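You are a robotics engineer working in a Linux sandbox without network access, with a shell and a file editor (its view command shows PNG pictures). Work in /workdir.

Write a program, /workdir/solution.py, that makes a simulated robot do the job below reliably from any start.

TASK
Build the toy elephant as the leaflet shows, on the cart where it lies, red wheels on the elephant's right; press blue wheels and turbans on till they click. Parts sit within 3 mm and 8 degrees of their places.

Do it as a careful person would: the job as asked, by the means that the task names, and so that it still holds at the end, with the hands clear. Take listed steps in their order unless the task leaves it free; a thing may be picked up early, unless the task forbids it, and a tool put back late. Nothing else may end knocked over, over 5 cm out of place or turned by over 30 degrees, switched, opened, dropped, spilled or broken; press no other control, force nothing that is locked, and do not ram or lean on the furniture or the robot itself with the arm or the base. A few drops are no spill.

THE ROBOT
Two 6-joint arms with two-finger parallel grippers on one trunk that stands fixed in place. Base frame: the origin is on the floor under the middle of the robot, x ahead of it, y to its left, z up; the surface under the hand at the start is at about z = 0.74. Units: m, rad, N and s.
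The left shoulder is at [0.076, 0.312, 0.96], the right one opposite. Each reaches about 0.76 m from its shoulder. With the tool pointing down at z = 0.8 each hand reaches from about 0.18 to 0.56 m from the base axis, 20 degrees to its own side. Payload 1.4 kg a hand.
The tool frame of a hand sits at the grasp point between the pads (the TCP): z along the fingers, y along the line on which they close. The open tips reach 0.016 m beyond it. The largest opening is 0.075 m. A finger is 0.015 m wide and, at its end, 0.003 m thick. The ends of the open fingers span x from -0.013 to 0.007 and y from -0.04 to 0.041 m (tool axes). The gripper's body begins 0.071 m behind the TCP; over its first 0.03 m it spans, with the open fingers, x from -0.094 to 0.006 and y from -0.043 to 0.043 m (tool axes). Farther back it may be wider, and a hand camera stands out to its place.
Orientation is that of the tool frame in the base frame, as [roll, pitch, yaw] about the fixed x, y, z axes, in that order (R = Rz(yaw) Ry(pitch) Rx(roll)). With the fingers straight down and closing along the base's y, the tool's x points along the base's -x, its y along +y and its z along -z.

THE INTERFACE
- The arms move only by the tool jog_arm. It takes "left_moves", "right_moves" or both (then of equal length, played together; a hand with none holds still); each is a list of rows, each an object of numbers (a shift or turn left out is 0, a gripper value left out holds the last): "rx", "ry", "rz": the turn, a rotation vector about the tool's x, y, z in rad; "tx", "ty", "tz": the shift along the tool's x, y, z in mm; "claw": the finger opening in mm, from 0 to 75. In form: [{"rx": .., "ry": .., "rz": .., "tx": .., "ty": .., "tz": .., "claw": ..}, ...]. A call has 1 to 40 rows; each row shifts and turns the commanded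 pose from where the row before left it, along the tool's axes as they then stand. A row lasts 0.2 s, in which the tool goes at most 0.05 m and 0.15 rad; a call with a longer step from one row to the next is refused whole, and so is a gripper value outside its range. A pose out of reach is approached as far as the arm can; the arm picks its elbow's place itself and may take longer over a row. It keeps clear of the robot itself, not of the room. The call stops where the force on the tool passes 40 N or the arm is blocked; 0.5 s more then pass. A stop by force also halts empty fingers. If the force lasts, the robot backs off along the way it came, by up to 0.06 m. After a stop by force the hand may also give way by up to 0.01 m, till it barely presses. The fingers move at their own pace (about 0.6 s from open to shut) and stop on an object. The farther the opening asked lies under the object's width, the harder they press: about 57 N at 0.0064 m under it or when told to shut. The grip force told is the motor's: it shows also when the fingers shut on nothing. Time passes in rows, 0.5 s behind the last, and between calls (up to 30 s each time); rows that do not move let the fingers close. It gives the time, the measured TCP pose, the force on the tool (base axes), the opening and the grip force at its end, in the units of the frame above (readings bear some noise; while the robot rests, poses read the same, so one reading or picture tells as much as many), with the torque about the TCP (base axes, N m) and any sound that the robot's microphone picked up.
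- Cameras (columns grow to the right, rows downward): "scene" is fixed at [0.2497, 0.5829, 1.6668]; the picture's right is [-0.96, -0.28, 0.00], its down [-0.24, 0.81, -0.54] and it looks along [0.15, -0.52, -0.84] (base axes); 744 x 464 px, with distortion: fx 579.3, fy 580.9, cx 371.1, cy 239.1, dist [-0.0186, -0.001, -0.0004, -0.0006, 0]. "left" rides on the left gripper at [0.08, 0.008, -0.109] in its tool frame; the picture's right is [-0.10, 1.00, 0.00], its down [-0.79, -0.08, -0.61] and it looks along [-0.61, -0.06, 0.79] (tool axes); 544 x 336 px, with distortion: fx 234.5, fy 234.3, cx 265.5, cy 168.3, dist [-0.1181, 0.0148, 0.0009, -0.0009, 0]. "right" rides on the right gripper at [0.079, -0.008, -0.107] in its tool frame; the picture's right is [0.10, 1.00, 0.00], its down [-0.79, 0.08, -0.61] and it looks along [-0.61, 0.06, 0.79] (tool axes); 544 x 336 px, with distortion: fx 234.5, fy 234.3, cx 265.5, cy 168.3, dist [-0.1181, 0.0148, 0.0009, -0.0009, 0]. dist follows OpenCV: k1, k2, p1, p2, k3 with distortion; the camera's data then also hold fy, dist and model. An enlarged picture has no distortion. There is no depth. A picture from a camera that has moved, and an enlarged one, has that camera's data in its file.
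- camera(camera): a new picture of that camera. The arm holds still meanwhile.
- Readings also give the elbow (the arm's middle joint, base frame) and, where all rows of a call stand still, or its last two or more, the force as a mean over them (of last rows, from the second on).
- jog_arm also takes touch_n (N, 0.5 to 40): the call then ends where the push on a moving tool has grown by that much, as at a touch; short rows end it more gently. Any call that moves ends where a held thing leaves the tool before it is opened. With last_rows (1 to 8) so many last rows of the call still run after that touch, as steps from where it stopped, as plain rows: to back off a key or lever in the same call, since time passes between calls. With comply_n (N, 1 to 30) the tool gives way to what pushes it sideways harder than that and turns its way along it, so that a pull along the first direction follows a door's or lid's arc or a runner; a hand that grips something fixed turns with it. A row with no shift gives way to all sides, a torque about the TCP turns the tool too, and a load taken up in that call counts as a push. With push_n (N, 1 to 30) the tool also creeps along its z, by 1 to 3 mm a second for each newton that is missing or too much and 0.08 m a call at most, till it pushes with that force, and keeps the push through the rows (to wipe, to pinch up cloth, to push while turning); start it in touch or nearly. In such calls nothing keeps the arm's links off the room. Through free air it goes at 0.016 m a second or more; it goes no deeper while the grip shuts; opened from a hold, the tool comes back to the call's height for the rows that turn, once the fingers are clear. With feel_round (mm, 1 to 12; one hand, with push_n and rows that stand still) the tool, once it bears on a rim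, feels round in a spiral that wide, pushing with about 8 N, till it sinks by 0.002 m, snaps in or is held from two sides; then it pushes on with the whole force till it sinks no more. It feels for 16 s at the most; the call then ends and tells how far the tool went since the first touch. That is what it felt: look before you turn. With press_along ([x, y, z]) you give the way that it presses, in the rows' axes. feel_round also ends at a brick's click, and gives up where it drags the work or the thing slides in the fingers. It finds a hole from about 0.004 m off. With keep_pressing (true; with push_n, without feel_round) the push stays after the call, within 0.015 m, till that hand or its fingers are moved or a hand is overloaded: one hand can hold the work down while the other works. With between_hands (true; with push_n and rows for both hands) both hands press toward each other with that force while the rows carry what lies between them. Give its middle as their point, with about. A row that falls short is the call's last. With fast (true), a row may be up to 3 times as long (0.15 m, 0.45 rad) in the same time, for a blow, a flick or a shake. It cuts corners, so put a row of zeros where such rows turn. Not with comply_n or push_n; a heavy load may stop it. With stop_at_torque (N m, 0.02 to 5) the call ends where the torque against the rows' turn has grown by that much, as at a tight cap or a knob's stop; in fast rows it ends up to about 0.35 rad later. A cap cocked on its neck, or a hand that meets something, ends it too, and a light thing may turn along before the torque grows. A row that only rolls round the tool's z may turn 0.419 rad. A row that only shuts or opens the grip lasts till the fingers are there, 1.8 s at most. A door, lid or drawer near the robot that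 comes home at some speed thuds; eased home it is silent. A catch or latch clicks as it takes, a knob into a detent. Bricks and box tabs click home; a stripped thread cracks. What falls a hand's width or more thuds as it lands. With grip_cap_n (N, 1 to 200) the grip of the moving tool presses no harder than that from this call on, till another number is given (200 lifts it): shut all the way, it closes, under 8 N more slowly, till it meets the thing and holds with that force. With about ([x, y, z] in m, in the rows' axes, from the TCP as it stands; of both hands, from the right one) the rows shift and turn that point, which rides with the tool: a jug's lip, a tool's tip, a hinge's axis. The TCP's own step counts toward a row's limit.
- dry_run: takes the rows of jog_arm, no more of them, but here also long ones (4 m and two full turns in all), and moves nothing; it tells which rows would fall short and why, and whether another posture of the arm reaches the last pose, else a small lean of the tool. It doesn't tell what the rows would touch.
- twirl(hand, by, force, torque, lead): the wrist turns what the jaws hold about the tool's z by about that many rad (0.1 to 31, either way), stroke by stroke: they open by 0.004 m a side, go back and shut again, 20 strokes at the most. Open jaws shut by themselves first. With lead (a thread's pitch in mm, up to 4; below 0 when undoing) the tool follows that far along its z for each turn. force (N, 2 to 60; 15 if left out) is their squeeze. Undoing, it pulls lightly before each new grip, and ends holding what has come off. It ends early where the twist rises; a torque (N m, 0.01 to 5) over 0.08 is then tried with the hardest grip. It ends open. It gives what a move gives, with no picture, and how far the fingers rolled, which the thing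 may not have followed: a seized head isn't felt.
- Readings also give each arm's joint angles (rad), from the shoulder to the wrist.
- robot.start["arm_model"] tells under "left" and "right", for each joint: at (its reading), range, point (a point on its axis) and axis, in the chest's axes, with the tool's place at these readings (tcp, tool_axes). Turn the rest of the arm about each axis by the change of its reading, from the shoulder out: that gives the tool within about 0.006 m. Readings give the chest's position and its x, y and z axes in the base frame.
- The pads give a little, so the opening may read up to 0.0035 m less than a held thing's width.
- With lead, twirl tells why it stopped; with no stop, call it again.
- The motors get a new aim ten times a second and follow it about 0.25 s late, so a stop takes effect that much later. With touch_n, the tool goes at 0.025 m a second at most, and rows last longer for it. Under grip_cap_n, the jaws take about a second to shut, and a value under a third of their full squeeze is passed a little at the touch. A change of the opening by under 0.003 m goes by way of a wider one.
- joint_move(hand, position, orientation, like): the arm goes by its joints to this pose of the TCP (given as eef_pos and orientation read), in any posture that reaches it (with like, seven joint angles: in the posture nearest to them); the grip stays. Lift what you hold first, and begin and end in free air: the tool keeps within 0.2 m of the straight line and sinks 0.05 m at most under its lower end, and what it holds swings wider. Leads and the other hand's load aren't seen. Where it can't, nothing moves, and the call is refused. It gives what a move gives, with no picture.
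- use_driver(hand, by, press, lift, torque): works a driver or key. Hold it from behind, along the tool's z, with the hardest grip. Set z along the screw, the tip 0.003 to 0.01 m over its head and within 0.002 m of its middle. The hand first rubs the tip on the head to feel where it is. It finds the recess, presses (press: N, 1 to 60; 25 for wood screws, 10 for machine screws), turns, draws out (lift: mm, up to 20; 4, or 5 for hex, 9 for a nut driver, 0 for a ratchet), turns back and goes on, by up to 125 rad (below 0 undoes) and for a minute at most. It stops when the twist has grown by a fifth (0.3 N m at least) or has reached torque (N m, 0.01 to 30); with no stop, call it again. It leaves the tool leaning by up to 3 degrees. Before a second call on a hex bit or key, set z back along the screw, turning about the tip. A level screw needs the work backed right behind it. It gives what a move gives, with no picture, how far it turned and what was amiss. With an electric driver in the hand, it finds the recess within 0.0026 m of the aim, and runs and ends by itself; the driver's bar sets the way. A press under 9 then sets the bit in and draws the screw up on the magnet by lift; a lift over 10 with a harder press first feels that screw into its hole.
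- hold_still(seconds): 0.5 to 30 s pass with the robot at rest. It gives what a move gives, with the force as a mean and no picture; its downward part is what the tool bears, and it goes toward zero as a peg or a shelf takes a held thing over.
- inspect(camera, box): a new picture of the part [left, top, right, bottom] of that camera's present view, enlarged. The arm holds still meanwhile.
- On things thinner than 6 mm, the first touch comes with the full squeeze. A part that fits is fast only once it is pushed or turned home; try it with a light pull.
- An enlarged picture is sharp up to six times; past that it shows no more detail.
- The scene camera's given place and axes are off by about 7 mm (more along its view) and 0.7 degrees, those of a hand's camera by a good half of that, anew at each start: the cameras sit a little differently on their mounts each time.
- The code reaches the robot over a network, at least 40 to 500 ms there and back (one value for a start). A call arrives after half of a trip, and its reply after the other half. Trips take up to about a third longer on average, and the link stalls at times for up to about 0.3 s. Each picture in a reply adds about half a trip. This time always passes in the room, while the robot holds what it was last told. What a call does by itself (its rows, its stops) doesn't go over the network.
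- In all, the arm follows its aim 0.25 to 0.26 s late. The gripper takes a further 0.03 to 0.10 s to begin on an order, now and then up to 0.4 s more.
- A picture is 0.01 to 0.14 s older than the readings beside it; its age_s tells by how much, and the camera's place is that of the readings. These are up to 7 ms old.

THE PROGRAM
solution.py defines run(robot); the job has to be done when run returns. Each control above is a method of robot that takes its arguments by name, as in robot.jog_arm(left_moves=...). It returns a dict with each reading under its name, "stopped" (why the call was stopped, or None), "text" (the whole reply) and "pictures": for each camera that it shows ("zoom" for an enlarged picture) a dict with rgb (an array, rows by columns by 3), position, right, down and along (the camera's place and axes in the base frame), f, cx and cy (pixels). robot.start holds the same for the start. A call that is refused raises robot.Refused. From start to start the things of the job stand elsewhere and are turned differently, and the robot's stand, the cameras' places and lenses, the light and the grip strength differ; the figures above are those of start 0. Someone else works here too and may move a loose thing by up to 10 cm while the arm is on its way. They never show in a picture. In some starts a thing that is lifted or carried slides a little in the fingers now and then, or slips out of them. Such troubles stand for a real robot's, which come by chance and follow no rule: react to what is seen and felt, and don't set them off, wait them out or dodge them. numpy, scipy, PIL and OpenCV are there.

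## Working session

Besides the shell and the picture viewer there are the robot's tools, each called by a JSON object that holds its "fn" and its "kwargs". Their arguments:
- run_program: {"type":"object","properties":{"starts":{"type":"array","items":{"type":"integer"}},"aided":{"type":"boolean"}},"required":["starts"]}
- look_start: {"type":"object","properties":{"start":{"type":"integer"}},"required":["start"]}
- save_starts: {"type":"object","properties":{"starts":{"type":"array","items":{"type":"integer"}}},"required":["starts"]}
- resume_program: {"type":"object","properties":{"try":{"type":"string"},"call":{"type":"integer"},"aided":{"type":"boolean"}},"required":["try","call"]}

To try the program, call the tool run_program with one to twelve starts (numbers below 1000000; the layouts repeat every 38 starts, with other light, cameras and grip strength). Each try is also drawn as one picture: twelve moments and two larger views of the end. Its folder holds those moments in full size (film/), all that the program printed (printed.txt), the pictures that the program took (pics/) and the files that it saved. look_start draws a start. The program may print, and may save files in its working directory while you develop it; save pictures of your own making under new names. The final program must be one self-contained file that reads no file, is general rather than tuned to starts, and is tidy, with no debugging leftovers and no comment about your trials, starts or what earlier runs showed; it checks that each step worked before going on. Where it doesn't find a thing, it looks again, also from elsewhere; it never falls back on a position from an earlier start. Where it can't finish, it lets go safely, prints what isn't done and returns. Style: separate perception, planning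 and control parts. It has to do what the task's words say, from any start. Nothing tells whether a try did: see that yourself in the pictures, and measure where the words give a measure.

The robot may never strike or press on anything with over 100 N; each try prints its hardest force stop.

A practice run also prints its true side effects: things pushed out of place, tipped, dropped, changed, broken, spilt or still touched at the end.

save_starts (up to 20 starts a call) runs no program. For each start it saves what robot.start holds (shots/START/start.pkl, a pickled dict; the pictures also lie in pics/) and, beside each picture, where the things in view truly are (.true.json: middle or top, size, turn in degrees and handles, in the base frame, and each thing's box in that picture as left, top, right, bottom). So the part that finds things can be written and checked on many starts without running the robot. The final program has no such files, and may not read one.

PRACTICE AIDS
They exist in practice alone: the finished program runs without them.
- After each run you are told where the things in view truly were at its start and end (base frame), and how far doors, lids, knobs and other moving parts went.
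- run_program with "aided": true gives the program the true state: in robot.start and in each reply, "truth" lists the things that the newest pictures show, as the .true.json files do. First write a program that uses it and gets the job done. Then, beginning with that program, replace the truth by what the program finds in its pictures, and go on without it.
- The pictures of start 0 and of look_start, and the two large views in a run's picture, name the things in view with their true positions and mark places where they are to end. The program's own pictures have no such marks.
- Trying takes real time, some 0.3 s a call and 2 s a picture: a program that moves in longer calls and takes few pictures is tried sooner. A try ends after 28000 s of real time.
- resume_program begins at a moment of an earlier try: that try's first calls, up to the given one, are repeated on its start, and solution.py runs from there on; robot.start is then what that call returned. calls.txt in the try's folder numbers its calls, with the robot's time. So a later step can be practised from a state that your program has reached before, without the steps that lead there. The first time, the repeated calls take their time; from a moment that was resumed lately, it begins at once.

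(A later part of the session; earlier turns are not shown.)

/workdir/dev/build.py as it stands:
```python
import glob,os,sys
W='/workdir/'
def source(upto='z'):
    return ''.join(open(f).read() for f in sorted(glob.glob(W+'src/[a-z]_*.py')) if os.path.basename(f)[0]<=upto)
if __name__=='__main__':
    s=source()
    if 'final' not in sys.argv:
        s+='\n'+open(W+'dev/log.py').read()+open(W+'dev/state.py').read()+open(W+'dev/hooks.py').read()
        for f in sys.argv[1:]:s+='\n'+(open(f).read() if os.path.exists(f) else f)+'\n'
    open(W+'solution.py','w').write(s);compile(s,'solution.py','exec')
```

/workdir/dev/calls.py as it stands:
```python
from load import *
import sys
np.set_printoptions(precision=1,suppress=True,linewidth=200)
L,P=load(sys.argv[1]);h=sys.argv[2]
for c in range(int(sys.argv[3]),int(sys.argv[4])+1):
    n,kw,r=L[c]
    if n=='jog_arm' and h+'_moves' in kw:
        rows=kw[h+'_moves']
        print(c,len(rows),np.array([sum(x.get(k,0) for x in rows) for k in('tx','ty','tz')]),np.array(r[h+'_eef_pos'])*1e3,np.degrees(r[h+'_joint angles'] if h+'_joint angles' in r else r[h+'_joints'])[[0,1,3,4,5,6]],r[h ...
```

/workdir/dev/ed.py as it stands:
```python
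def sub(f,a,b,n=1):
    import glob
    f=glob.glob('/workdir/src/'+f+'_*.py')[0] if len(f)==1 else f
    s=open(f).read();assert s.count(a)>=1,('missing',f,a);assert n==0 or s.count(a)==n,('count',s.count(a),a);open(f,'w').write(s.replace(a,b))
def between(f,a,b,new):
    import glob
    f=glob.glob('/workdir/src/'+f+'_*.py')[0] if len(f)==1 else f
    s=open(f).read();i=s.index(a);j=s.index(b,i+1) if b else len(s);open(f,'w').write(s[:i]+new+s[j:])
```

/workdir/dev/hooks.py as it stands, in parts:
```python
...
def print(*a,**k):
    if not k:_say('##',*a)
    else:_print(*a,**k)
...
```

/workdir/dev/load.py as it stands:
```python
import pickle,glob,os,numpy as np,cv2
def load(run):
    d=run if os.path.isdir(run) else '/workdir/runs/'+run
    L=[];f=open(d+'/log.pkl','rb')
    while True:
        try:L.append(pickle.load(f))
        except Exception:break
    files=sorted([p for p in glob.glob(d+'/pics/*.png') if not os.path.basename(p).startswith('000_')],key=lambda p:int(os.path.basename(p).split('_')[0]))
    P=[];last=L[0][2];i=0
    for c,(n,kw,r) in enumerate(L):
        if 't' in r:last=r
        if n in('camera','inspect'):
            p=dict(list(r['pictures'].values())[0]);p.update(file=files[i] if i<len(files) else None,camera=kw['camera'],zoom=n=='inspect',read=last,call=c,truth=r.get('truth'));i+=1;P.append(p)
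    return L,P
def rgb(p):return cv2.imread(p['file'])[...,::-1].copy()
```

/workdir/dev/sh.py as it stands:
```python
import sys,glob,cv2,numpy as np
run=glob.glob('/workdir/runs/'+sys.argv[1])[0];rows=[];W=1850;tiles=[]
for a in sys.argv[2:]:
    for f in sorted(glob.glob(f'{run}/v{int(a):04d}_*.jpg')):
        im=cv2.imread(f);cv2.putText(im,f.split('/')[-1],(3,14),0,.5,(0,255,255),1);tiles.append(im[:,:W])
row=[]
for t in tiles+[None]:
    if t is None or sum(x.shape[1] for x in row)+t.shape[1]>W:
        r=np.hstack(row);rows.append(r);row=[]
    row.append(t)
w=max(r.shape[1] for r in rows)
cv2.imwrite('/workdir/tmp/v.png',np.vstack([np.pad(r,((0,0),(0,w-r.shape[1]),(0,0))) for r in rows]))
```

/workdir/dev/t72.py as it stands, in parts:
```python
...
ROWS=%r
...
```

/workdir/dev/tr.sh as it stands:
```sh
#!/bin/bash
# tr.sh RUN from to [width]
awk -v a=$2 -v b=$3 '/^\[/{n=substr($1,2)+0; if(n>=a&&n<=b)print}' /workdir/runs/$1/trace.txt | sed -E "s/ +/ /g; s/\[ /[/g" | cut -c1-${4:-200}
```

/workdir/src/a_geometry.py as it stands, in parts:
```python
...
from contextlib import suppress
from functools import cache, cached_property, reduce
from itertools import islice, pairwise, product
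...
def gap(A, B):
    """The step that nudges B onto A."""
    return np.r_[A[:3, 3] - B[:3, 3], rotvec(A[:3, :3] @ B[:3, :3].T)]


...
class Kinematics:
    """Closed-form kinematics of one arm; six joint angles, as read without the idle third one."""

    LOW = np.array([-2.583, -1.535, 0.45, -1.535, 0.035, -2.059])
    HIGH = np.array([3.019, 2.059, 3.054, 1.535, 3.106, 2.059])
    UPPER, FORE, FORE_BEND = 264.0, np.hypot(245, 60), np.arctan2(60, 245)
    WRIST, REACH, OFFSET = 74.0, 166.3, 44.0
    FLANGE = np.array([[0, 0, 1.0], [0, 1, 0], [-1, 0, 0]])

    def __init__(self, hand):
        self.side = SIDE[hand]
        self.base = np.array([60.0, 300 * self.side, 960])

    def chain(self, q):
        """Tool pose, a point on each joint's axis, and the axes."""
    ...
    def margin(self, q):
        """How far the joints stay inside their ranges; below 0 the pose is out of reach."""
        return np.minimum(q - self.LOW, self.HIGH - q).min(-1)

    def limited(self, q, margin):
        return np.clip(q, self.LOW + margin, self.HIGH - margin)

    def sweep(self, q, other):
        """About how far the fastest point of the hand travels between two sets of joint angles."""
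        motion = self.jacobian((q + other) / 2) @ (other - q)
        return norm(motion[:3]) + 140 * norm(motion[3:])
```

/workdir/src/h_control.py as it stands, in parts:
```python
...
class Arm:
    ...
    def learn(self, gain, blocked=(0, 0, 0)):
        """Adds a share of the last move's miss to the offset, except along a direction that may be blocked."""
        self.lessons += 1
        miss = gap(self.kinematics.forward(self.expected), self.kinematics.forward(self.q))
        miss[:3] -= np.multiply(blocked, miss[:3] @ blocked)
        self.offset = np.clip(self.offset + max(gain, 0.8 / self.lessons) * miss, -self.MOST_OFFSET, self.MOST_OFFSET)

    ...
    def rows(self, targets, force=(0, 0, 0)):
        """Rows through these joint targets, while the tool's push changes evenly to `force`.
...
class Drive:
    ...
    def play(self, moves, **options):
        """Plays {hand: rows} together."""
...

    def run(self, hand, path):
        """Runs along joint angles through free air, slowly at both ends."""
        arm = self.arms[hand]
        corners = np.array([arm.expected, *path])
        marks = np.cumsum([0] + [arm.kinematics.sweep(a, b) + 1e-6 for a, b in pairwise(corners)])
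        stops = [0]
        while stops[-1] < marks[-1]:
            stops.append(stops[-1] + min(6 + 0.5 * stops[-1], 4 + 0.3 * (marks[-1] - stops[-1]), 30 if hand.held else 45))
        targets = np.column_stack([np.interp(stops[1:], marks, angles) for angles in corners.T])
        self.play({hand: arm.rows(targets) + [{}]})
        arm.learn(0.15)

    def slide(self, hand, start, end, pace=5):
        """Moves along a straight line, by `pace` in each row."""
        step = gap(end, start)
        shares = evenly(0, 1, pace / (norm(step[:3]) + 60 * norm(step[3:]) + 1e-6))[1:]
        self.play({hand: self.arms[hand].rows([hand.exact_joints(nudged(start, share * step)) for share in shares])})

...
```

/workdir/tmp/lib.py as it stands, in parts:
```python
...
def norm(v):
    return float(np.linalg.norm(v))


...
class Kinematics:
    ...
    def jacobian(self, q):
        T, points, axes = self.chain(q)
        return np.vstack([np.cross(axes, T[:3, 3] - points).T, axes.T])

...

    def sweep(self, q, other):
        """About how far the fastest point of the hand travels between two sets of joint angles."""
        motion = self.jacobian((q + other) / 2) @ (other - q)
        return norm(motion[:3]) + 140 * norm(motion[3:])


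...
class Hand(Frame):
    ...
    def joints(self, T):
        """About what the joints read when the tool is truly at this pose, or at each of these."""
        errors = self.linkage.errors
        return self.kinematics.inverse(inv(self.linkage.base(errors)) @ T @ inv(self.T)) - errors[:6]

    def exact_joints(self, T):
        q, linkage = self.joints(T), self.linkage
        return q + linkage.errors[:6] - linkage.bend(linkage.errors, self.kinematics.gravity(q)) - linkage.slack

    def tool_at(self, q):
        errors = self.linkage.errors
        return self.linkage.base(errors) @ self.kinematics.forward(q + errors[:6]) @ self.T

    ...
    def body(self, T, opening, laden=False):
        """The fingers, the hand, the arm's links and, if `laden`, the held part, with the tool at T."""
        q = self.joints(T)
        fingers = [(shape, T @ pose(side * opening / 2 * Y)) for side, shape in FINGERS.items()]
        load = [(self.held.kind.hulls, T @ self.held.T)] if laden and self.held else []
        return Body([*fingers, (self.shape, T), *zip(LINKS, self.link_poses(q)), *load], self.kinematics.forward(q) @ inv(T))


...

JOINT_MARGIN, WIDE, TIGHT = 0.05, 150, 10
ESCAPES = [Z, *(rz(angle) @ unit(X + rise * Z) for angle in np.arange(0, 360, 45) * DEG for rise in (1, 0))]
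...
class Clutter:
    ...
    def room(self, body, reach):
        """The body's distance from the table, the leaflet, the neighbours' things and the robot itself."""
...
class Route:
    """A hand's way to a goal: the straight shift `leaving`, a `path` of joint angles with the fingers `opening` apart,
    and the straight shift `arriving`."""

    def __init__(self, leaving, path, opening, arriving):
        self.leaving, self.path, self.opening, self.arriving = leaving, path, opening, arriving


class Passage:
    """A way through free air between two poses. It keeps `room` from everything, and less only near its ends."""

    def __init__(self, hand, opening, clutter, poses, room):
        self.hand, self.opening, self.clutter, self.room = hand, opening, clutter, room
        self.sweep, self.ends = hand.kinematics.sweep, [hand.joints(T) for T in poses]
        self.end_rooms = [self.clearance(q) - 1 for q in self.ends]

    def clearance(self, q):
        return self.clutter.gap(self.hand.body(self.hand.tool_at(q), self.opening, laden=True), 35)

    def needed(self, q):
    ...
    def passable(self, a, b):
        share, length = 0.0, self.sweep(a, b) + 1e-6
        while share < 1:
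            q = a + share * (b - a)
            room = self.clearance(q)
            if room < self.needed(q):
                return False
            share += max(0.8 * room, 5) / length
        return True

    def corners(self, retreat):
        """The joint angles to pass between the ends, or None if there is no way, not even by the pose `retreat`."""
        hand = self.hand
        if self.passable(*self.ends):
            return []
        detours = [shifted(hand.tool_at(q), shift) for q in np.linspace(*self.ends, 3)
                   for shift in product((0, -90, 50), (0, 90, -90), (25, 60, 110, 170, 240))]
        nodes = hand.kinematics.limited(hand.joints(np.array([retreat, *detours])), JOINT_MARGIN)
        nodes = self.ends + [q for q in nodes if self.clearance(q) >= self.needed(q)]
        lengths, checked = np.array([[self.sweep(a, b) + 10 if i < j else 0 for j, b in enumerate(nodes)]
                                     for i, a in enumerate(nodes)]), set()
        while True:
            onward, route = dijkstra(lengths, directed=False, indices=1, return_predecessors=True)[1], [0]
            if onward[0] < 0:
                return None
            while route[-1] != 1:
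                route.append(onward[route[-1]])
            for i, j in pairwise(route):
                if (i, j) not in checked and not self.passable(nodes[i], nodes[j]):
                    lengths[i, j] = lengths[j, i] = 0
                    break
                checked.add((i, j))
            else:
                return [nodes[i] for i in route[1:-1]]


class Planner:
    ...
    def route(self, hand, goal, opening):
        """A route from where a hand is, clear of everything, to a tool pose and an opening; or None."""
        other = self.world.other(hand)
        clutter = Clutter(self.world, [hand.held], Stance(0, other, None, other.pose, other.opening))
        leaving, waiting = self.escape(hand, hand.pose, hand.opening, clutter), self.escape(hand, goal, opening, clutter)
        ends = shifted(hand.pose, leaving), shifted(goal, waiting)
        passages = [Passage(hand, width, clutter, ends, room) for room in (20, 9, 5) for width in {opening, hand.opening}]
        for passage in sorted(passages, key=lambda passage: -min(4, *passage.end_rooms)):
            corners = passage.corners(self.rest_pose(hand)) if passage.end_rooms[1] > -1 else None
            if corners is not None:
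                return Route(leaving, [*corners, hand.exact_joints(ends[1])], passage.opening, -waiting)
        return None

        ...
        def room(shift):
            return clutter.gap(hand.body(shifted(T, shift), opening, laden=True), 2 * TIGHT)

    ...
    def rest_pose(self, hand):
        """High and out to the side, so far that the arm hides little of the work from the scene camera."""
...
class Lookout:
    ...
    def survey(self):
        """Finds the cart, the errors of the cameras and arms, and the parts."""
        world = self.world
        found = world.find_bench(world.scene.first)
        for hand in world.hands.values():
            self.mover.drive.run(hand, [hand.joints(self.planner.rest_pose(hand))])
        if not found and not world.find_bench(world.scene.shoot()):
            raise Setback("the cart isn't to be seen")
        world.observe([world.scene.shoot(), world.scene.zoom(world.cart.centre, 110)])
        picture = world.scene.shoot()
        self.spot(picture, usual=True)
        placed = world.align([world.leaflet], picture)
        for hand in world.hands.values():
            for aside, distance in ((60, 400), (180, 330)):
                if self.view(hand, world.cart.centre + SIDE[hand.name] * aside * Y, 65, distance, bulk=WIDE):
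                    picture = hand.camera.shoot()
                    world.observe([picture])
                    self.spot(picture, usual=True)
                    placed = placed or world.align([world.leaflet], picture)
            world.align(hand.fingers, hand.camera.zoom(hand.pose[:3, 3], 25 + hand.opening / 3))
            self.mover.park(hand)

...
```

```bash
cd /workdir; dev/tr.sh 032_start199 752 832 200 | grep -v "axle"; cd dev; python calls.py 032_start199 right 792 799;python calls.py 032_start199 right 824 833
```

```text
[754] anyhow 751 turban False [341.7 -64.1 923.1] s0.17x160 l0.08x124 r0.32x11 / s0.15x160 l0.14x106 r0.12x79 up[0.24, 0.41, -0.88]
[754] next_carry elephant None .
[754] next_carry -> <elephant 10.3 to [259.2 -104.4 754.1]>
[754] take elephant <left c0.9 z[0.15, -0.86, -0.5] x[0.1 -0.5 0.9] at[348.6 182.5 837.4] o43>
[754] route -> left [0. 0. 0.] [-0. -0. -18.]
[760] follow -> elephant True l0.83x74 s0.71x117 l0.85x72 / l0.84x75 s0.70x107 l0.86x73 / l0.84x74 s0.70x104 l0.86x72 err sd[0.11, 0.13, 0.07]
[763] follow -> elephant True l0.77x93 / l0.77x93 err sd[0.18, 0.18, 0.07]
[766] follow -> elephant True l0.84x96 / l0.86x96 err sd[0.19, 0.22, 0.28] inhand[9.3 -32.8 1.5][-0.869, -0.007, 0.495] w25.7
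[766] bring <elephant 10.3 to [259.2 -104.4 754.1]>
[767] route -> left [0. 0. 48.] [-0. -0. -0.]
[771] follow -> elephant True l0.76x106 s0.80x160 / l0.76x106 s0.78x160 err sd[0.12, 0.26, 0.16] inhand[9.3 -32.8 1.4][-0.866, -0.007, 0.499] w25.7
[771] set_down <left c0.6 z[0.01, -0.49, -0.87] x[-0. 0.9 -0.5] at[292. -111.5 760.2] o43> .
[781] follow -> elephant True l0.88x135 s0.79x160 / l0.87x131 s0.80x160 err sd[0.13, 0.23, 0.06]
[781] ADVANCE elephant t=1260 real=2178 cpu=408
[783] follow -> ears True s0.77x91 / s0.86x82 / s0.88x90 err sd[0.28, 1.13, 0.38]
[786] find -> turban True scene [416.8 215.3 748.2] up1.00
[788] view -> left True [-73.2 -129.6 151.7]
[791] follow -> turban True l0.88x130 s0.89x82 l0.66x29 / l0.88x134 s0.87x81 l0.64x31 err sd[0.11, 0.14, 0.1]
[791] next_carry elephant None .
[791] next_carry -> <elephant 3.8 to elephant>
[791] take elephant <right c0.2 z[0.0, 0.5, -0.87] x[0. 0.9 0.5] at[254. -203.3 765.2] o27>
[796] follow -> elephant True r0.85x144 s0.81x160 r0.85x142 / r0.85x144 s0.83x160 r0.85x142 / r0.85x150 s0.80x160 r0.83x152 err sd[0.11, 0.15, 0.06]
[798] ## Setback at the elephant: the hand doesn't get to its pose
[805] ADVANCE elephant t=1303 real=2230 cpu=416
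[806] next_carry elephant None .
[806] next_carry -> <elephant 3.8 to elephant>
[806] take elephant <right c0.2 z[0.0, 0.5, -0.87] x[0. 0.9 0.5] at[253.7 -203.7 765.1] o27>
[811] follow -> elephant True r0.84x160 s0.70x160 r0.80x153 / r0.85x160 s0.80x160 r0.82x153 / r0.85x160 s0.82x160 r0.81x154 err sd[0.12, 0.16, 0.13]
[811] ## Setback at the elephant: the elephant isn't where it was
[817] view -> left True [-165.7 -59.8 176.5]
[822] ADVANCE elephant t=1328 real=2265 cpu=423
[823] next_carry elephant None .
[823] next_carry -> <elephant 3.8 to elephant>
[823] take elephant <right c0.2 z[0.01, 0.5, -0.87] x[0. 0.9 0.5] at[255.5 -195.1 764.6] o27>
[828] follow -> elephant True r0.85x146 s0.84x160 r0.83x140 / r0.83x146 s0.83x160 r0.83x142 / r0.85x146 s0.83x160 r0.84x142 err sd[0.11, 0.15, 0.08]
[832] ## Setback at the elephant: the hand doesn't get to its pose
792 21 [192.6  99.7 262.3] [ 257.  -203.3  791.6] [ -6.1  13.9 152.9  15.8  61.9  86. ] [1.1, 0.3, 0.5] 0.0251 []
793 2 [0 0 0] [ 255.1 -202.6  790.5] [ -6.1  14.3 153.1  15.6  61.7  86. ] [-0.3, -1.2, -0.3] 0.0271 []
797 3 [-7.5 -0.7 12.6] [ 255.7 -202.1  777.3] [ -5.7  18.  153.8  10.4  62.   86.1] [-0.1, -0.3, 1.7] 0.0271 []
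798 4 [-7.8  1.3 13.9] [ 256.8 -194.7  772.8] [ -6.2  22.4 153.8   6.6  57.7  85.9] [-2.0, -2.5, 8.9] 0.0271 []
799 2 [13.1  1.1 -7.3] [ 256.7 -194.2  774.2] [ -6.4  22.3 153.7   6.9  57.3  85.7] [-0.1, -0.1, 1.5] 0.0271 []
824 22 [202.   97.7 265.7] [ 258.3 -195.3  791.4] [ -3.7  13.  154.4  12.8  61.8  90.2] [0.8, -0.4, 0.8] 0.032 []
825 2 [0 0 0] [ 257.5 -195.4  790.9] [ -3.8  13.3 154.3  13.   61.8  90.2] [-0.9, -0.1, 0.4] 0.0271 []
829 1 [ 1.   1.5 -0.7] [ 257.5 -194.6  790.9] [ -3.6  13.3 154.3  12.9  61.8  90.1] [1.4, -1.7, -0.5] 0.0271 []
830 3 [-6.8 -2.4 13.1] [ 256.4 -193.3  778. ] [ -3.2  17.2 155.    8.1  61.8  90.3] [-2.0, 0.0, 2.1] 0.0271 []
831 4 [-8.5  3.2 14.1] [ 256.  -193.1  773.2] [ -5.   21.1 154.5   6.4  58.9  88.4] [-4.8, -15.6, 21.1] 0.0271 []
832 4 [-2.5 -2.1  4.1] [ 255.7 -193.   772.5] [ -5.1  21.4 154.5   6.2  58.8  88.3] [-4.7, -18.5, 24.2] 0.0271 []
833 2 [  8.6  -0.9 -14.6] [ 256.  -194.1  774.3] [ -5.7  21.2 154.3   7.   58.3  87.5] [-1.5, 0.3, 3.2] 0.0271 []
```

```bash
cd /workdir; cp -r src tmp/src_032; cat > tmp/e.py <<'E'
from ed import *
sub('a','''    HIGH = np.array([3.019, 2.059, 3.054, 1.535, 3.106, 2.059])
''','''    HIGH = np.array([3.019, 2.059, 3.054, 1.535, 3.106, 2.059])
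    RESERVE = np.array([0, 0, 0.14, 0, 0, 0])
''')
sub('a','''        """How far the joints stay inside their ranges; below 0 the pose is out of reach."""
        return np.minimum(q - self.LOW, self.HIGH - q).min(-1)
''','''        """How far the joints stay inside their ranges, with a reserve at the elbow: a stretched arm steers badly."""
        return np.minimum(q - self.LOW - self.RESERVE, self.HIGH - q).min(-1)
''')
sub('g','''JOINT_MARGIN, WIDE, TIGHT = 0.05, 150, 10''','''JOINT_MARGIN, WIDE, AMPLE, TIGHT = 0.05, 150, 70, 10''')
sub('g','''a `path` of joint angles with the fingers''','''a `path` of tool poses with the fingers''')
sub('g','''class Passage:
''','''def paced(hand, corners, room=lambda q: AMPLE):
    """Tool poses, one for each row, along a way through these joint angles. The arm strays the more the faster it
    goes, so they lie closer together at the corners, where the elbow turns far, and where there is little room."""
    path = []
    for a, b in pairwise(corners):
        length, done = max(hand.kinematics.sweep(a, b), 300 * abs(b[2] - a[2]), 1), 0
        while done < length:
            done += min(6 + 0.5 * done, 5 + 0.3 * (length - done), 4 + 0.5 * max(room(a + (b - a) * done / length), 0))
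            path.append(hand.tool_at(a + (b - a) * min(done / length, 1)))
    return path


class Passage:
''')
sub('g','''    def clearance(self, q):
        return self.clutter.gap(self.hand.body(self.hand.tool_at(q), self.opening, laden=True), 35)
''','''    def clearance(self, q, reach=35):
        return self.clutter.gap(self.hand.body(self.hand.tool_at(q), self.opening, laden=True), reach)
''')
sub('g','''    def corners(self, retreat):
        """The joint angles to pass between the ends, or None if there is no way, not even by the pose `retreat`."""
        hand = self.hand
        if self.passable(*self.ends):
            return []
''','''    def corners(self, retreat):
        """The joint angles to pass from end to end, or None if there is no way, not even by the pose `retreat`."""
        hand, kinematics = self.hand, self.hand.kinematics
        if self.passable(*self.ends):
            return self.ends
''')
sub('g','''        nodes = hand.kinematics.limited(hand.joints(np.array([retreat, *detours])), JOINT_MARGIN)
''','''        nodes = kinematics.limited(hand.joints(np.array([retreat, *detours])), JOINT_MARGIN + 2.5 * kinematics.RESERVE)
''')
sub('g','''                return [nodes[i] for i in route[1:-1]]''','''                return [nodes[i] for i in route]''')
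sub('g','''            if corners is not None:
                return Route(leaving, [*corners, hand.exact_joints(ends[1])], passage.opening, -waiting)
''','''            if corners:
                return Route(leaving, paced(hand, corners, partial(passage.clearance, reach=AMPLE)), passage.opening, -waiting)
''')
between('h','    def run(self, hand, path):','    def slide(self','''    def run(self, hand, path):
        """Runs along tool poses through free air."""
        arm = self.arms[hand]
        self.play({hand: arm.rows([hand.exact_joints(T) for T in path]) + [{}]})
        arm.learn(0.15)

''')
sub('i','''self.mover.drive.run(hand, [hand.joints(self.planner.rest_pose(hand))])''','''self.mover.drive.run(hand, paced(hand, hand.joints(np.array([hand.pose, self.planner.rest_pose(hand)]))))''')
sub('a','from functools import cache','from functools import cache, partial')
E
PYTHONPATH=dev python tmp/e.py; head -30 src/a_geometry.py; grep -n "def run" -A8 src/h_control.py; grep -n "route\|\.path" dev/hooks.py dev/t13.py dev/smoke.py dev/t48.py; cat dev/ed.py
```

```text
"""Builds the toy elephant on its cart with two arms.

Perception lays the edges of the kit's known shapes on the pictures and keeps one belief about the cameras, the
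arms' errors and the parts. Planning picks grips, regrasps and paths that are in reach and clear. Control moves
the soft arms by that belief, and the builder checks each step of the leaflet before it takes the next.
"""
from collections import Counter
from contextlib import suppress
from functools import cache, partial, cached_property, reduce
from itertools import islice, pairwise, product

import cv2
import numpy as np
from scipy.sparse.csgraph import dijkstra
from scipy.spatial import ConvexHull, cKDTree
from scipy.spatial.transform import Rotation

# ======================================================================
# Geometry and kinematics (lengths in mm, angles in rad)
# ======================================================================

X, Y, Z = np.eye(3)
DEG = np.pi / 180
TABLE = 740.0
HANDS = ("left", "right")
SIDE = {"left": 1.0, "right": -1.0}


def unit(v):
    v = np.asarray(v, float)
110:    def run(self, hand, path):
111-        """Runs along tool poses through free air."""
112-        arm = self.arms[hand]
113-        self.play({hand: arm.rows([hand.exact_joints(T) for T in path]) + [{}]})
114-        arm.learn(0.15)
115-
116-    def slide(self, hand, start, end, pace=5):
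117-        """Moves along a straight line, by `pace` in each row."""
118-        step = gap(end, start)
dev/hooks.py:78:_trace(Planner,'route',lambda s,r,h,*a:(f'{h.name} {r.leaving} {r.arriving}' if r.leaving.any() or r.arriving.any() else None) if r else 'NO PATH',False)
dev/t13.py:16:            a=pl.route(h,shifted(t.take.tool,t.take.lead_out),t.take.opening);put_hand(h,t.take.tool,t.take.grip.width);p.put(inv(t.take.grip.T),ON_TABLE,h);h.held=p
dev/t13.py:17:            put_hand(h,shifted(t.take.tool,t.take.lead_in));b=pl.route(h,shifted(t.leave.tool,t.leave.lead_in),h.opening);put_hand(h,t.leave.tool);h.held=None
dev/t13.py:19:            put_hand(h,shifted(t.leave.tool,t.leave.lead_out));c=pl.route(h,pl.rest_pose(h),t.leave.opening)
dev/t48.py:4:    if not os.path.exists('/workdir/dev/poses.pkl'):
def sub(f,a,b,n=1):
    import glob
    f=glob.glob('/workdir/src/'+f+'_*.py')[0] if len(f)==1 else f
    s=open(f).read();assert s.count(a)>=1,('missing',f,a);assert n==0 or s.count(a)==n,('count',s.count(a),a);open(f,'w').write(s.replace(a,b))
def between(f,a,b,new):
    import glob
    f=glob.glob('/workdir/src/'+f+'_*.py')[0] if len(f)==1 else f
    s=open(f).read();i=s.index(a);j=s.index(b,i+1) if b else len(s);open(f,'w').write(s[:i]+new+s[j:])
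```

```bash
cd /workdir; cat dev/t13.py; cat dev/t48.py
```

```text
from off import *
def plan_all(w,n):
    pl=Planner(w);out=[];t00=time.time()
    for h in w.hands.values():put_hand(h,pl.rest_pose(h))
    for site in SITES:
        for it in range(7):
            t0=time.time();tag='';b=None
            if site.kind in(WHEEL,AXLE):
                b=pl.backing(site.base or site)
                tag='**NOBACK**' if b is None else f'b{b.cost:.1f}'
            t=pl.next_carry(site,b)
            if t is None:
                out.append(f'**FAIL {site.name}**');p=[p for p in w.parts if p.kind is site.kind and p.site is None][0];p.put(site.T,ON_TABLE,w.part_at(site.base));p.site=site;break
            if t.part.kind is not site.kind:tag='clear-'
            p=t.part;h=t.take.hand;[put_hand(k,pl.rest_pose(k)) for k in w.hands.values()]
            a=pl.route(h,shifted(t.take.tool,t.take.lead_out),t.take.opening);put_hand(h,t.take.tool,t.take.grip.width);p.put(inv(t.take.grip.T),ON_TABLE,h);h.held=p
            put_hand(h,shifted(t.take.tool,t.take.lead_in));b=pl.route(h,shifted(t.leave.tool,t.leave.lead_in),h.opening);put_hand(h,t.leave.tool);h.held=None
            p.hand_to(w.part_at(site.base) if t.place.site else w.bench,ON_TABLE);p.site=t.place.site
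            put_hand(h,shifted(t.leave.tool,t.leave.lead_out));c=pl.route(h,pl.rest_pose(h),t.leave.opening)
            if p.site:p.T=site.T
            out.append(f"{tag}{p.kind.name[:3]}:{h.name[0]}{t.cost:.1f}({lean(t.take.tool):.0f}{'s'*int(t.take.askew)},{lean(t.leave.tool):.0f}){'' if p.site else '>'}"+''.join(f'**NOPATH{k}**' for k,v in enumerate((a,b,c)) if v is None)+(f'[{time.time()-t0:.0f}s]' if time.time()-t0>5 else ''))
            if p.site:break
        else:out.append('**LOOP**');break
    print(n,w.bench.T[:2,3],f'{time.time()-t00:.0f}s',*[o for o in out if os.environ.get('ALL') or '*' in o or '>' in o],flush=True)
if __name__=='__main__':
    for n in map(int,sys.argv[1:]):plan_all(true_world(n),n)
from t13 import *
def random_world(seed):
    rng=np.random.default_rng(seed);n=int(rng.integers(20));w=true_world(n);B=w.bench.pose
    if not os.path.exists('/workdir/dev/poses.pkl'):
        pickle.dump([[apply(p.T,p.kind.centre) for p in true_world(k).parts] for k in range(20)],open('/workdir/dev/poses.pkl','wb'))
    poses=pickle.load(open('/workdir/dev/poses.pkl','rb'))
    loose=[p for p in w.parts if w.lies_loose(p)]
    for p in loose:p.known=False
    moved=loose[rng.integers(len(loose))]
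    for p in loose:
        cl=Clutter(w);tree=cKDTree(cl.points[:,:2])
        while True:
            c=poses[rng.integers(20)][w.parts.index(p)][:2]+rng.normal(0,18,2)
            at=apply(B,(*c,0));r=min(norm(at[:2]-h.kinematics.base[:2]) for h in w.hands.values())
            if not 190<r<590 or at[0]<225 or at[0]>640:continue
            if p is moved:c=c+rng.uniform(40,100)*unit(rng.normal(size=2))
            p.T=pose((*c,0),rz(rng.uniform(0,7)))@p.kind.rests[0][0];pts=apply(p.pose,p.points)
            if tree.query(pts[:,:2])[0].min()>4 and pts[:,0].min()>195 and cl.room(Body([(p.kind.hulls,shifted(p.pose,5*Z))]),3)>2:break
        p.known=True
    return w
if __name__=='__main__':
    for s in range(int(sys.argv[1]),int(sys.argv[2])):plan_all(random_world(s),s)
```

```bash
cd /workdir; cat > tmp/e.py <<'E'
from ed import *
sub('a','from functools import cache, partial, cached_property, reduce','from functools import cache, cached_property, partial, reduce')
between('a','    def sweep(self, q, other):',None,'''    def sweep(self, a, b, share=0.5):
        """How far the fastest point of the hand would go between two sets of joint angles, at its rate at this share."""
        motion = self.jacobian(a + share * (b - a)) @ (b - a)
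        return norm(motion[:3]) + 140 * norm(motion[3:]) + 1e-6
''')
between('g','    path = []\n    for a, b in pairwise(corners):','class Passage','''    path = []
    for a, b in pairwise(corners):
        share = 0.0
        while share < 1:
            length = max(hand.kinematics.sweep(a, b, share), 300 * abs(b[2] - a[2]))
            limits = 6 + 0.5 * share * length, 5 + 0.3 * (1 - share) * length, 4 + 0.5 * max(room(a + share * (b - a)), 0)
            share = min(share + min(limits) / length, 1)
            path.append(hand.tool_at(a + share * (b - a)))
    return path


''')
sub('g','''        share, length = 0.0, self.sweep(a, b) + 1e-6
''','''        share = 0.0
''')
sub('g','''            share += max(0.8 * room, 5) / length
''','''            share += max(0.8 * room, 5) / self.sweep(a, b, share)
''')
sub('dev/t13.py',"            if p.site:p.T=site.T\n","            if p.site:p.T=site.T\n            ROWS[0]+=sum(len(v.path) for v in (a,b,c) if v)\n")
sub('dev/t13.py',"pl=Planner(w);out=[]","pl=Planner(w);ROWS=[0];out=[]")
sub('dev/t13.py',"print(n,w.bench","print(n,ROWS,w.bench")
E
PYTHONPATH=dev python tmp/e.py; python dev/build.py; (cd dev; timeout 560 python t13.py 4 14 17 1 7 3 5 9 > ../tmp/a.txt 2>&1 &) ; timeout 500 python dev/smoke.py 9 2>&1 | tail -4; sleep 300; cat tmp/a.txt
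```

```text
[0] EXC  "/workdir/solution.py", line 1282, in exact_joints
0s
4 [1946] [533. 130.] 103s clear-tur:l2.1(-10,-10)>[5s] clear-ele:l3.5(40,40)> clear-gua:l0.4(20,20)>[10s] sad:l6.0(50,50)> rid:l6.4(50,50)>[11s]
14 [1760] [533.  80.] 55s clear-gua:r1.3(40,40)> par:r7.1(32,29)>
17 [2093] [533.  80.] 72s clear-sea:l0.4(10,10)> clear-sad:l1.4(30,30)> clear-tur:r1.2(0,0)>[5s] clear-rid:r0.4(30,30)>[6s] par:r10.3(56,49)>
1 [1796] [483. 130.] 67s rid:l8.3(50,50)>[6s] par:r7.4(28,21)>
```

```bash
cd /workdir; dev/tr.sh 032_start195 835 895 190 | grep -v "route\|view"; echo; dev/tr.sh 032_start194 255 282 190 | grep -v "route\|view"
```

```text
[835] follow -> guard False r0.46x55 l0.39x52 s0.07x23 l0.34x21 / r0.82x41 l0.19x45 s0.04x25 l0.26x16 / l0.36x53 r0.58x38 s0.07x27 l0.29x22 / s0.05x23 r0.78x38 l0.19x46 l0.28x18 / l0.29x16 r
[839] follow -> guard True r0.46x55 l0.45x46 l0.49x19 / r0.79x40 l0.40x50 l0.43x18 / l0.54x46 r0.44x56 l0.58x19 / l0.49x18 r0.80x36 l0.41x56 err sd[0.27, 0.25, 0.28] inhand[-8.5 0.5 29.4][0.
[841] settle -> None 14.2 d=14.2 lat[0.2 -0. -0. ] F[1.9 2.1 0. ]
[843] follow -> guard True r0.44x55 l0.54x36 / r0.81x38 l0.42x38 / r0.84x38 l0.36x38 / l0.37x37 r0.79x40 err sd[0.25, 0.26, 0.28] inhand[-8.6 0.5 29.5][0.416, -0.012, -0.909] w16.2
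[845] settle -> None 12.7 d=13.0 lat[0.5 0.1 -0. ] F[0.4 0.3 0.3]
[847] stir -> None 0.0 d=10.0 lat[-0.8 1.2 -0. ] F[-0.6 0. 1.4]
[847] feed -> False 0.0 d=10.0 lat[-0.8 1.2 -0. ] F[-0.6 0. 1.4]
[848] settle -> None 19.2 d=17.2 lat[-0.5 1. -0. ] F[0.2 -0.2 -0.8]
[851] settle -> None 14.2 d=15.3 lat[-0.1 0.3 -0. ] F[-1. -2.1 0.9]
[853] follow -> guard True r0.45x56 l0.56x37 / r0.82x39 l0.42x37 / r0.85x39 l0.43x42 / l0.41x47 r0.83x41 err sd[0.23, 0.22, 0.27] inhand[-8.7 0.6 29.5][0.416, -0.015, -0.909] w16.2
[854] settle -> None 12.7 d=12.7 lat[0.1 0.5 -0. ] F[-0.4 1.2 -0.2]
[856] stir -> None 1.0 d=9.6 lat[-0. -1. 0.] F[-0.6 0.6 2.7]
[856] feed -> False 1.0 d=9.6 lat[-0. -1. 0.] F[-0.6 0.6 2.7]
[860] follow -> guard True r0.44x57 l0.54x31 / r0.84x38 l0.48x34 / r0.82x41 l0.41x32 / l0.44x32 r0.73x48 err sd[0.23, 0.22, 0.3] inhand[-8.7 0.6 29.5][0.415, -0.015, -0.91] w16.2
[860] settle -> None 19.2 d=17.5 lat[-0.5 0.1 0. ] F[-0.6 1.7 -0.5]
[863] settle -> None 14.2 d=14.1 lat[-0.6 0.2 0. ] F[-0.8 0.5 -0.1]
[865] follow -> guard True r0.42x55 l0.53x35 / r0.78x39 l0.43x33 / r0.78x40 l0.45x31 / l0.43x33 r0.80x41 err sd[0.23, 0.22, 0.3] inhand[-8.8 0.6 29.6][0.416, -0.015, -0.909] w16.2
[872] settle -> None 12.7 d=12.7 lat[-0. -0.8 0. ] F[0. -1.6 0.5]
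[874] stir -> None 2.0 d=9.7 lat[0.4 -0. -0. ] F[-0.1 -0.7 2. ]
[874] feed -> False 2.0 d=9.7 lat[0.4 -0. -0. ] F[-0.1 -0.7 2. ]
[875] settle -> None 19.2 d=19.9 lat[0.9 0.3 -0. ] F[-0.1 -0.6 -1.1]
[876] settle -> None 14.2 d=15.8 lat[0.3 -0.1 -0. ] F[0.6 0.5 -0.4]
[878] follow -> guard True r0.45x55 l0.49x31 / r0.84x39 l0.39x28 / r0.85x40 l0.46x28 / l0.39x28 r0.81x40 err sd[0.3, 0.31, 0.4] inhand[-8.9 0.6 29.6][0.418, -0.013, -0.908] w16.2
[880] settle -> None 12.7 d=12.9 lat[-0.3 0.4 -0. ] F[-0.2 -0.7 -0.3]
[882] stir -> None 3.0 d=9.8 lat[-0.3 0.5 -0. ] F[1.1 4.3 1.9]
[882] feed -> False 3.0 d=9.8 lat[-0.3 0.5 -0. ] F[1.1 4.3 1.9]
[885] follow -> guard True r0.46x57 l0.53x35 / r0.79x40 l0.40x38 / r0.82x41 l0.40x42 / l0.47x36 r0.72x49 err sd[0.27, 0.27, 0.35] inhand[-8.8 0.6 29.5][0.417, -0.014, -0.909] w16.2
[885] settle -> None 19.2 d=19.6 lat[-0.1 1.4 -0. ] F[1.8 3.6 -1.9]
[886] settle -> None 14.2 d=14.7 lat[-0.5 0.7 -0. ] F[-0.1 0.6 0.1]
[888] follow -> guard True r0.43x55 l0.52x35 / r0.77x39 l0.41x33 / r0.82x39 l0.41x33 / l0.36x33 r0.76x40 err sd[0.25, 0.24, 0.33] inhand[-8.8 0.6 29.6][0.417, -0.014, -0.909] w16.2
[890] settle -> None 12.7 d=12.5 lat[0.4 0.6 -0. ] F[-0.7 -1.2 -1.1]
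[892] stir -> None 4.0 d=10.1 lat[0. 0.3 -0. ] F[0.7 3. 4.1]
[892] feed -> False 4.0 d=10.1 lat[0. 0.3 -0. ] F[0.7 3. 4.1]
[893] ## Setback at the front guard: the front guard doesn't go home
[895] put_back right

[257] follow -> wheel True r0.44x160 s0.89x160 / r0.48x160 s0.90x160 err sd[0.16, 0.21, 0.25] inhand[4.4 0.1 14.2][-0.943, -0.002, -0.333] w46.1
[257] bring <wheel 4.2 to rear blue wheel>
[262] follow -> wheel True r0.56x160 s0.88x160 / r0.55x160 s0.87x160 err sd[0.19, 0.15, 0.2] inhand[4.3 0.1 14.1][-0.943, -0.005, -0.333] w46.1
[262] back <left c0.7 z[0.43, -0.54, -0.73] x[-0.9 -0. -0.5] at[610.1 187.3 777.5] o0> axle
[267] follow -> axle True l0.86x160 s0.84x144 l0.88x160 / l0.86x160 s0.82x139 l0.89x160 err sd[0.14, 0.13, 0.12]
[271] insert <right c2.4 z[0.67, 0.32, -0.67] x[-0.2 0.9 0.2] at[607.5 85. 775.6] o52> rear blue wheel <left c0.7 z[0.43, -0.54, -0.73] x[-0.9 -0. -0.5] at[610.1 187.3 777.5] o0>
[272] settle -> None 21.7 d=22.8 lat[0.6 -0. -0.3] F[-2.1 -0.9 0.1]
[273] settle -> None 16.7 d=16.4 lat[0.9 0. 0.3] F[2. 0.9 -0.8]
[274] follow -> wheel True r0.59x160 / r0.68x107 err sd[0.64, 0.24, 0.52] inhand[-1.1 0.3 17.1][-0.886, -0.008, -0.463] w46.1
[276] settle -> None 16.7 d=17.2 lat[-0.6 0. 0.2] F[-0.2 0. 1.2]
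[277] follow -> wheel True r0.68x160 / r0.53x98 / r0.68x160 err sd[0.4, 0.16, 0.33] inhand[4.3 0.2 14.2][-0.943, -0.005, -0.333] w46.1
[279] settle -> None 16.7 d=16.8 lat[0.7 0. 0.4] F[3.7 2.8 -1.9]
[280] follow -> wheel True r0.62x160 / r0.57x100 err sd[0.36, 0.17, 0.29] inhand[4.3 0.2 14.1][-0.942, -0.004, -0.334] w46.1
[280] settle -> None 16.7 d=15.7 lat[0.4 0. 0.3] F[3.7 2.8 -1.9]
[281] follow -> wheel True r0.63x160 / r0.66x117 err sd[0.68, 0.25, 0.58] inhand[-1.5 0.3 18.1][-0.89, -0.013, -0.456] w46.1
[281] ## Setback at the rear blue wheel: the rear blue wheel has shifted in the hand
```

```bash
cd /workdir; cat dev/smoke.py | head -60; python dev/sh.py 032_start195 835 839 843 860; cp tmp/v.png tmp/v1.png; python dev/sh.py 032_start194 262 274 277 281; dev/tr.sh 032_start195 810 835 200 | grep -v "route\|view"
```

```text
"""python smoke.py START [fail-prob] : runs solution.py on a perfect fake robot with stubbed vision (catches exceptions)"""
import os;os.environ['OPENBLAS_NUM_THREADS']='1'
import sys,pickle,glob,json,numpy as np,time
n=int(sys.argv[1]);PF=float(sys.argv[2]) if len(sys.argv)>2 else 0;rng=np.random.default_rng(n)
os.makedirs(f'/workdir/tmp/smoke{n}',exist_ok=True);os.chdir(f'/workdir/tmp/smoke{n}')
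exec(compile(open('/workdir/solution.py').read(),'/workdir/solution.py','exec'),globals())
if '_G' in globals():_G.pics=False;_dump=lambda *a:None
src=open('/workdir/dev/off.py').read();exec(src[src.index('def truths'):src.index('def overlay')])
class Fake:
    class Refused(Exception):pass
    def __init__(s):
        s.start=pickle.load(open(f'/workdir/shots/{n}/start.pkl','rb'));s.start.setdefault('text','');s.T={h:tool_reading(s.start,h) for h in HANDS};s.w={h:75 for h in HANDS};s.t=0
    def camera(s,camera):return dict(pictures=s.start['pictures'],text='')
    def inspect(s,camera,box):return dict(pictures={'zoom':s.start['pictures'][camera]},text='')
    def jog_arm(s,**k):
        r=dict(s.start,text='',stopped=None,heard='snap' if sys._getframe(3).f_code.co_name=='push' or sys._getframe(2).f_code.co_name=='push' else None)
        for h in HANDS:
            for row in k.get(h+'_moves',()):
                t,a=[row.get(c,0) for c in('tx','ty','tz')],[row.get(c,0) for c in('rx','ry','rz')];assert norm(t)<=50 and norm(a)<=.15
                s.T[h]=s.T[h]@pose(t,rot(a));s.t+=.2
                if 'claw' in row:s.w[h]=row['claw']+(6 if any(sys._getframe(i).f_code.co_name=='take' for i in(3,4,5,6)) else 0)
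            r.update({h+'_eef_pos':s.T[h][:3,3]/1e3,h+'_orientation':Rotation.from_matrix(s.T[h][:3,:3]).as_euler('xyz'),h+'_gripper_width':s.w[h]/1e3,'t':s.t})
        if rng.random()<PF:r['stopped']='fake stop'
        return r
def _stub(self,pictures,present,wanted,searches=()):
    views=self.predict(pictures[:2],present,[f for f in searches[-1][1]] or [f for f in wanted if isinstance(f,Part)],np.zeros(len(self.P)))
    for _,o,_ in views:o.support=.9
    return Fit(np.zeros(len(self.P)),self.P.copy(),views)
Belief.fit=_stub;Arm.STIFFNESS=Arm.STIFFNESS*100;Arm.FRICTION=Arm.FRICTION*0;Arm.LOAD_FRICTION=0
def _survey(s):
    w=s.world;tr=truths(n);e=[t for t in tr if 'ears' in t['name']][0]['centre'];C=np.array([e[0]*1e3-100,e[1]*1e3+187,740]);w.bench.T=pose(C);w.leaflet.T=pickle.load(open('/workdir/dev/leaflets.pkl','rb'))[n%38]
    for p in w.parts:
        if p.known:continue
        t=[t for t in tr if t['name'].endswith(p.kind.name)][0];tr.remove(t);c=np.array(t['centre'])*1e3-C
        p.T=pose((*c[:2],0),rz(rng.uniform(0,7) if p.kind is PARASOL else t['yaw']*DEG))@p.kind.rests[0][0];p.known=True
    for h in w.hands.values():s.mover.drive.run(h,[h.joints(s.planner.rest_pose(h))])
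Lookout.survey=_survey
t0=time.time();run(Fake());sys.stdout.write(f'{time.time()-t0:.0f}s\n')
[813] follow -> guard True r0.49x63 / r0.76x63 err sd[0.69, 0.51, 0.34]
[817] follow -> guard True r0.73x52 / r0.74x58 err sd[0.67, 0.54, 0.65] inhand[-5.7 -0. 30.8][0.329, 0.005, -0.944] w16.2
[817] bring <guard 1.5 to front guard>
[822] follow -> guard True r0.44x57 s0.59x24 / r0.78x37 s0.22x25 err sd[0.18, 0.27, 0.33] inhand[-5.6 0.1 30.7][0.328, 0.001, -0.945] w16.2
[822] insert <right c0.6 z[0.28, -0.17, -0.94] x[0.8 -0.5 0.3] at[315.9 35.7 814. ] o36> front guard
[825] follow -> guard True r0.47x59 l0.69x52 / r0.83x38 l0.25x44 err sd[0.15, 0.23, 0.22] inhand[-5.7 0.1 30.6][0.33, -0.0, -0.944] w16.2
[826] settle -> None 19.2 d=19.0 lat[0.6 0.6 -0. ] F[-0.4 0.3 -0.8]
[828] settle -> None 14.2 d=12.8 lat[-0.6 -0. 0. ] F[-0.4 0. -0.7]
[830] follow -> guard False r0.45x55 l0.43x51 / r0.80x38 l0.13x44 / l0.43x58 r0.44x52 err sd[0.53, 0.6, 0.41] inhand[-5.7 0.1 30.6][0.33, -0.0, -0.944] w16.2
[835] follow -> guard False r0.46x55 l0.39x52 s0.07x23 l0.34x21 / r0.82x41 l0.19x45 s0.04x25 l0.26x16 / l0.36x53 r0.58x38 s0.07x27 l0.29x22 / s0.05x23 r0.78x38 l0.19x46 l0.28x18 / l0.29x16 r0.80x40 l0
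```

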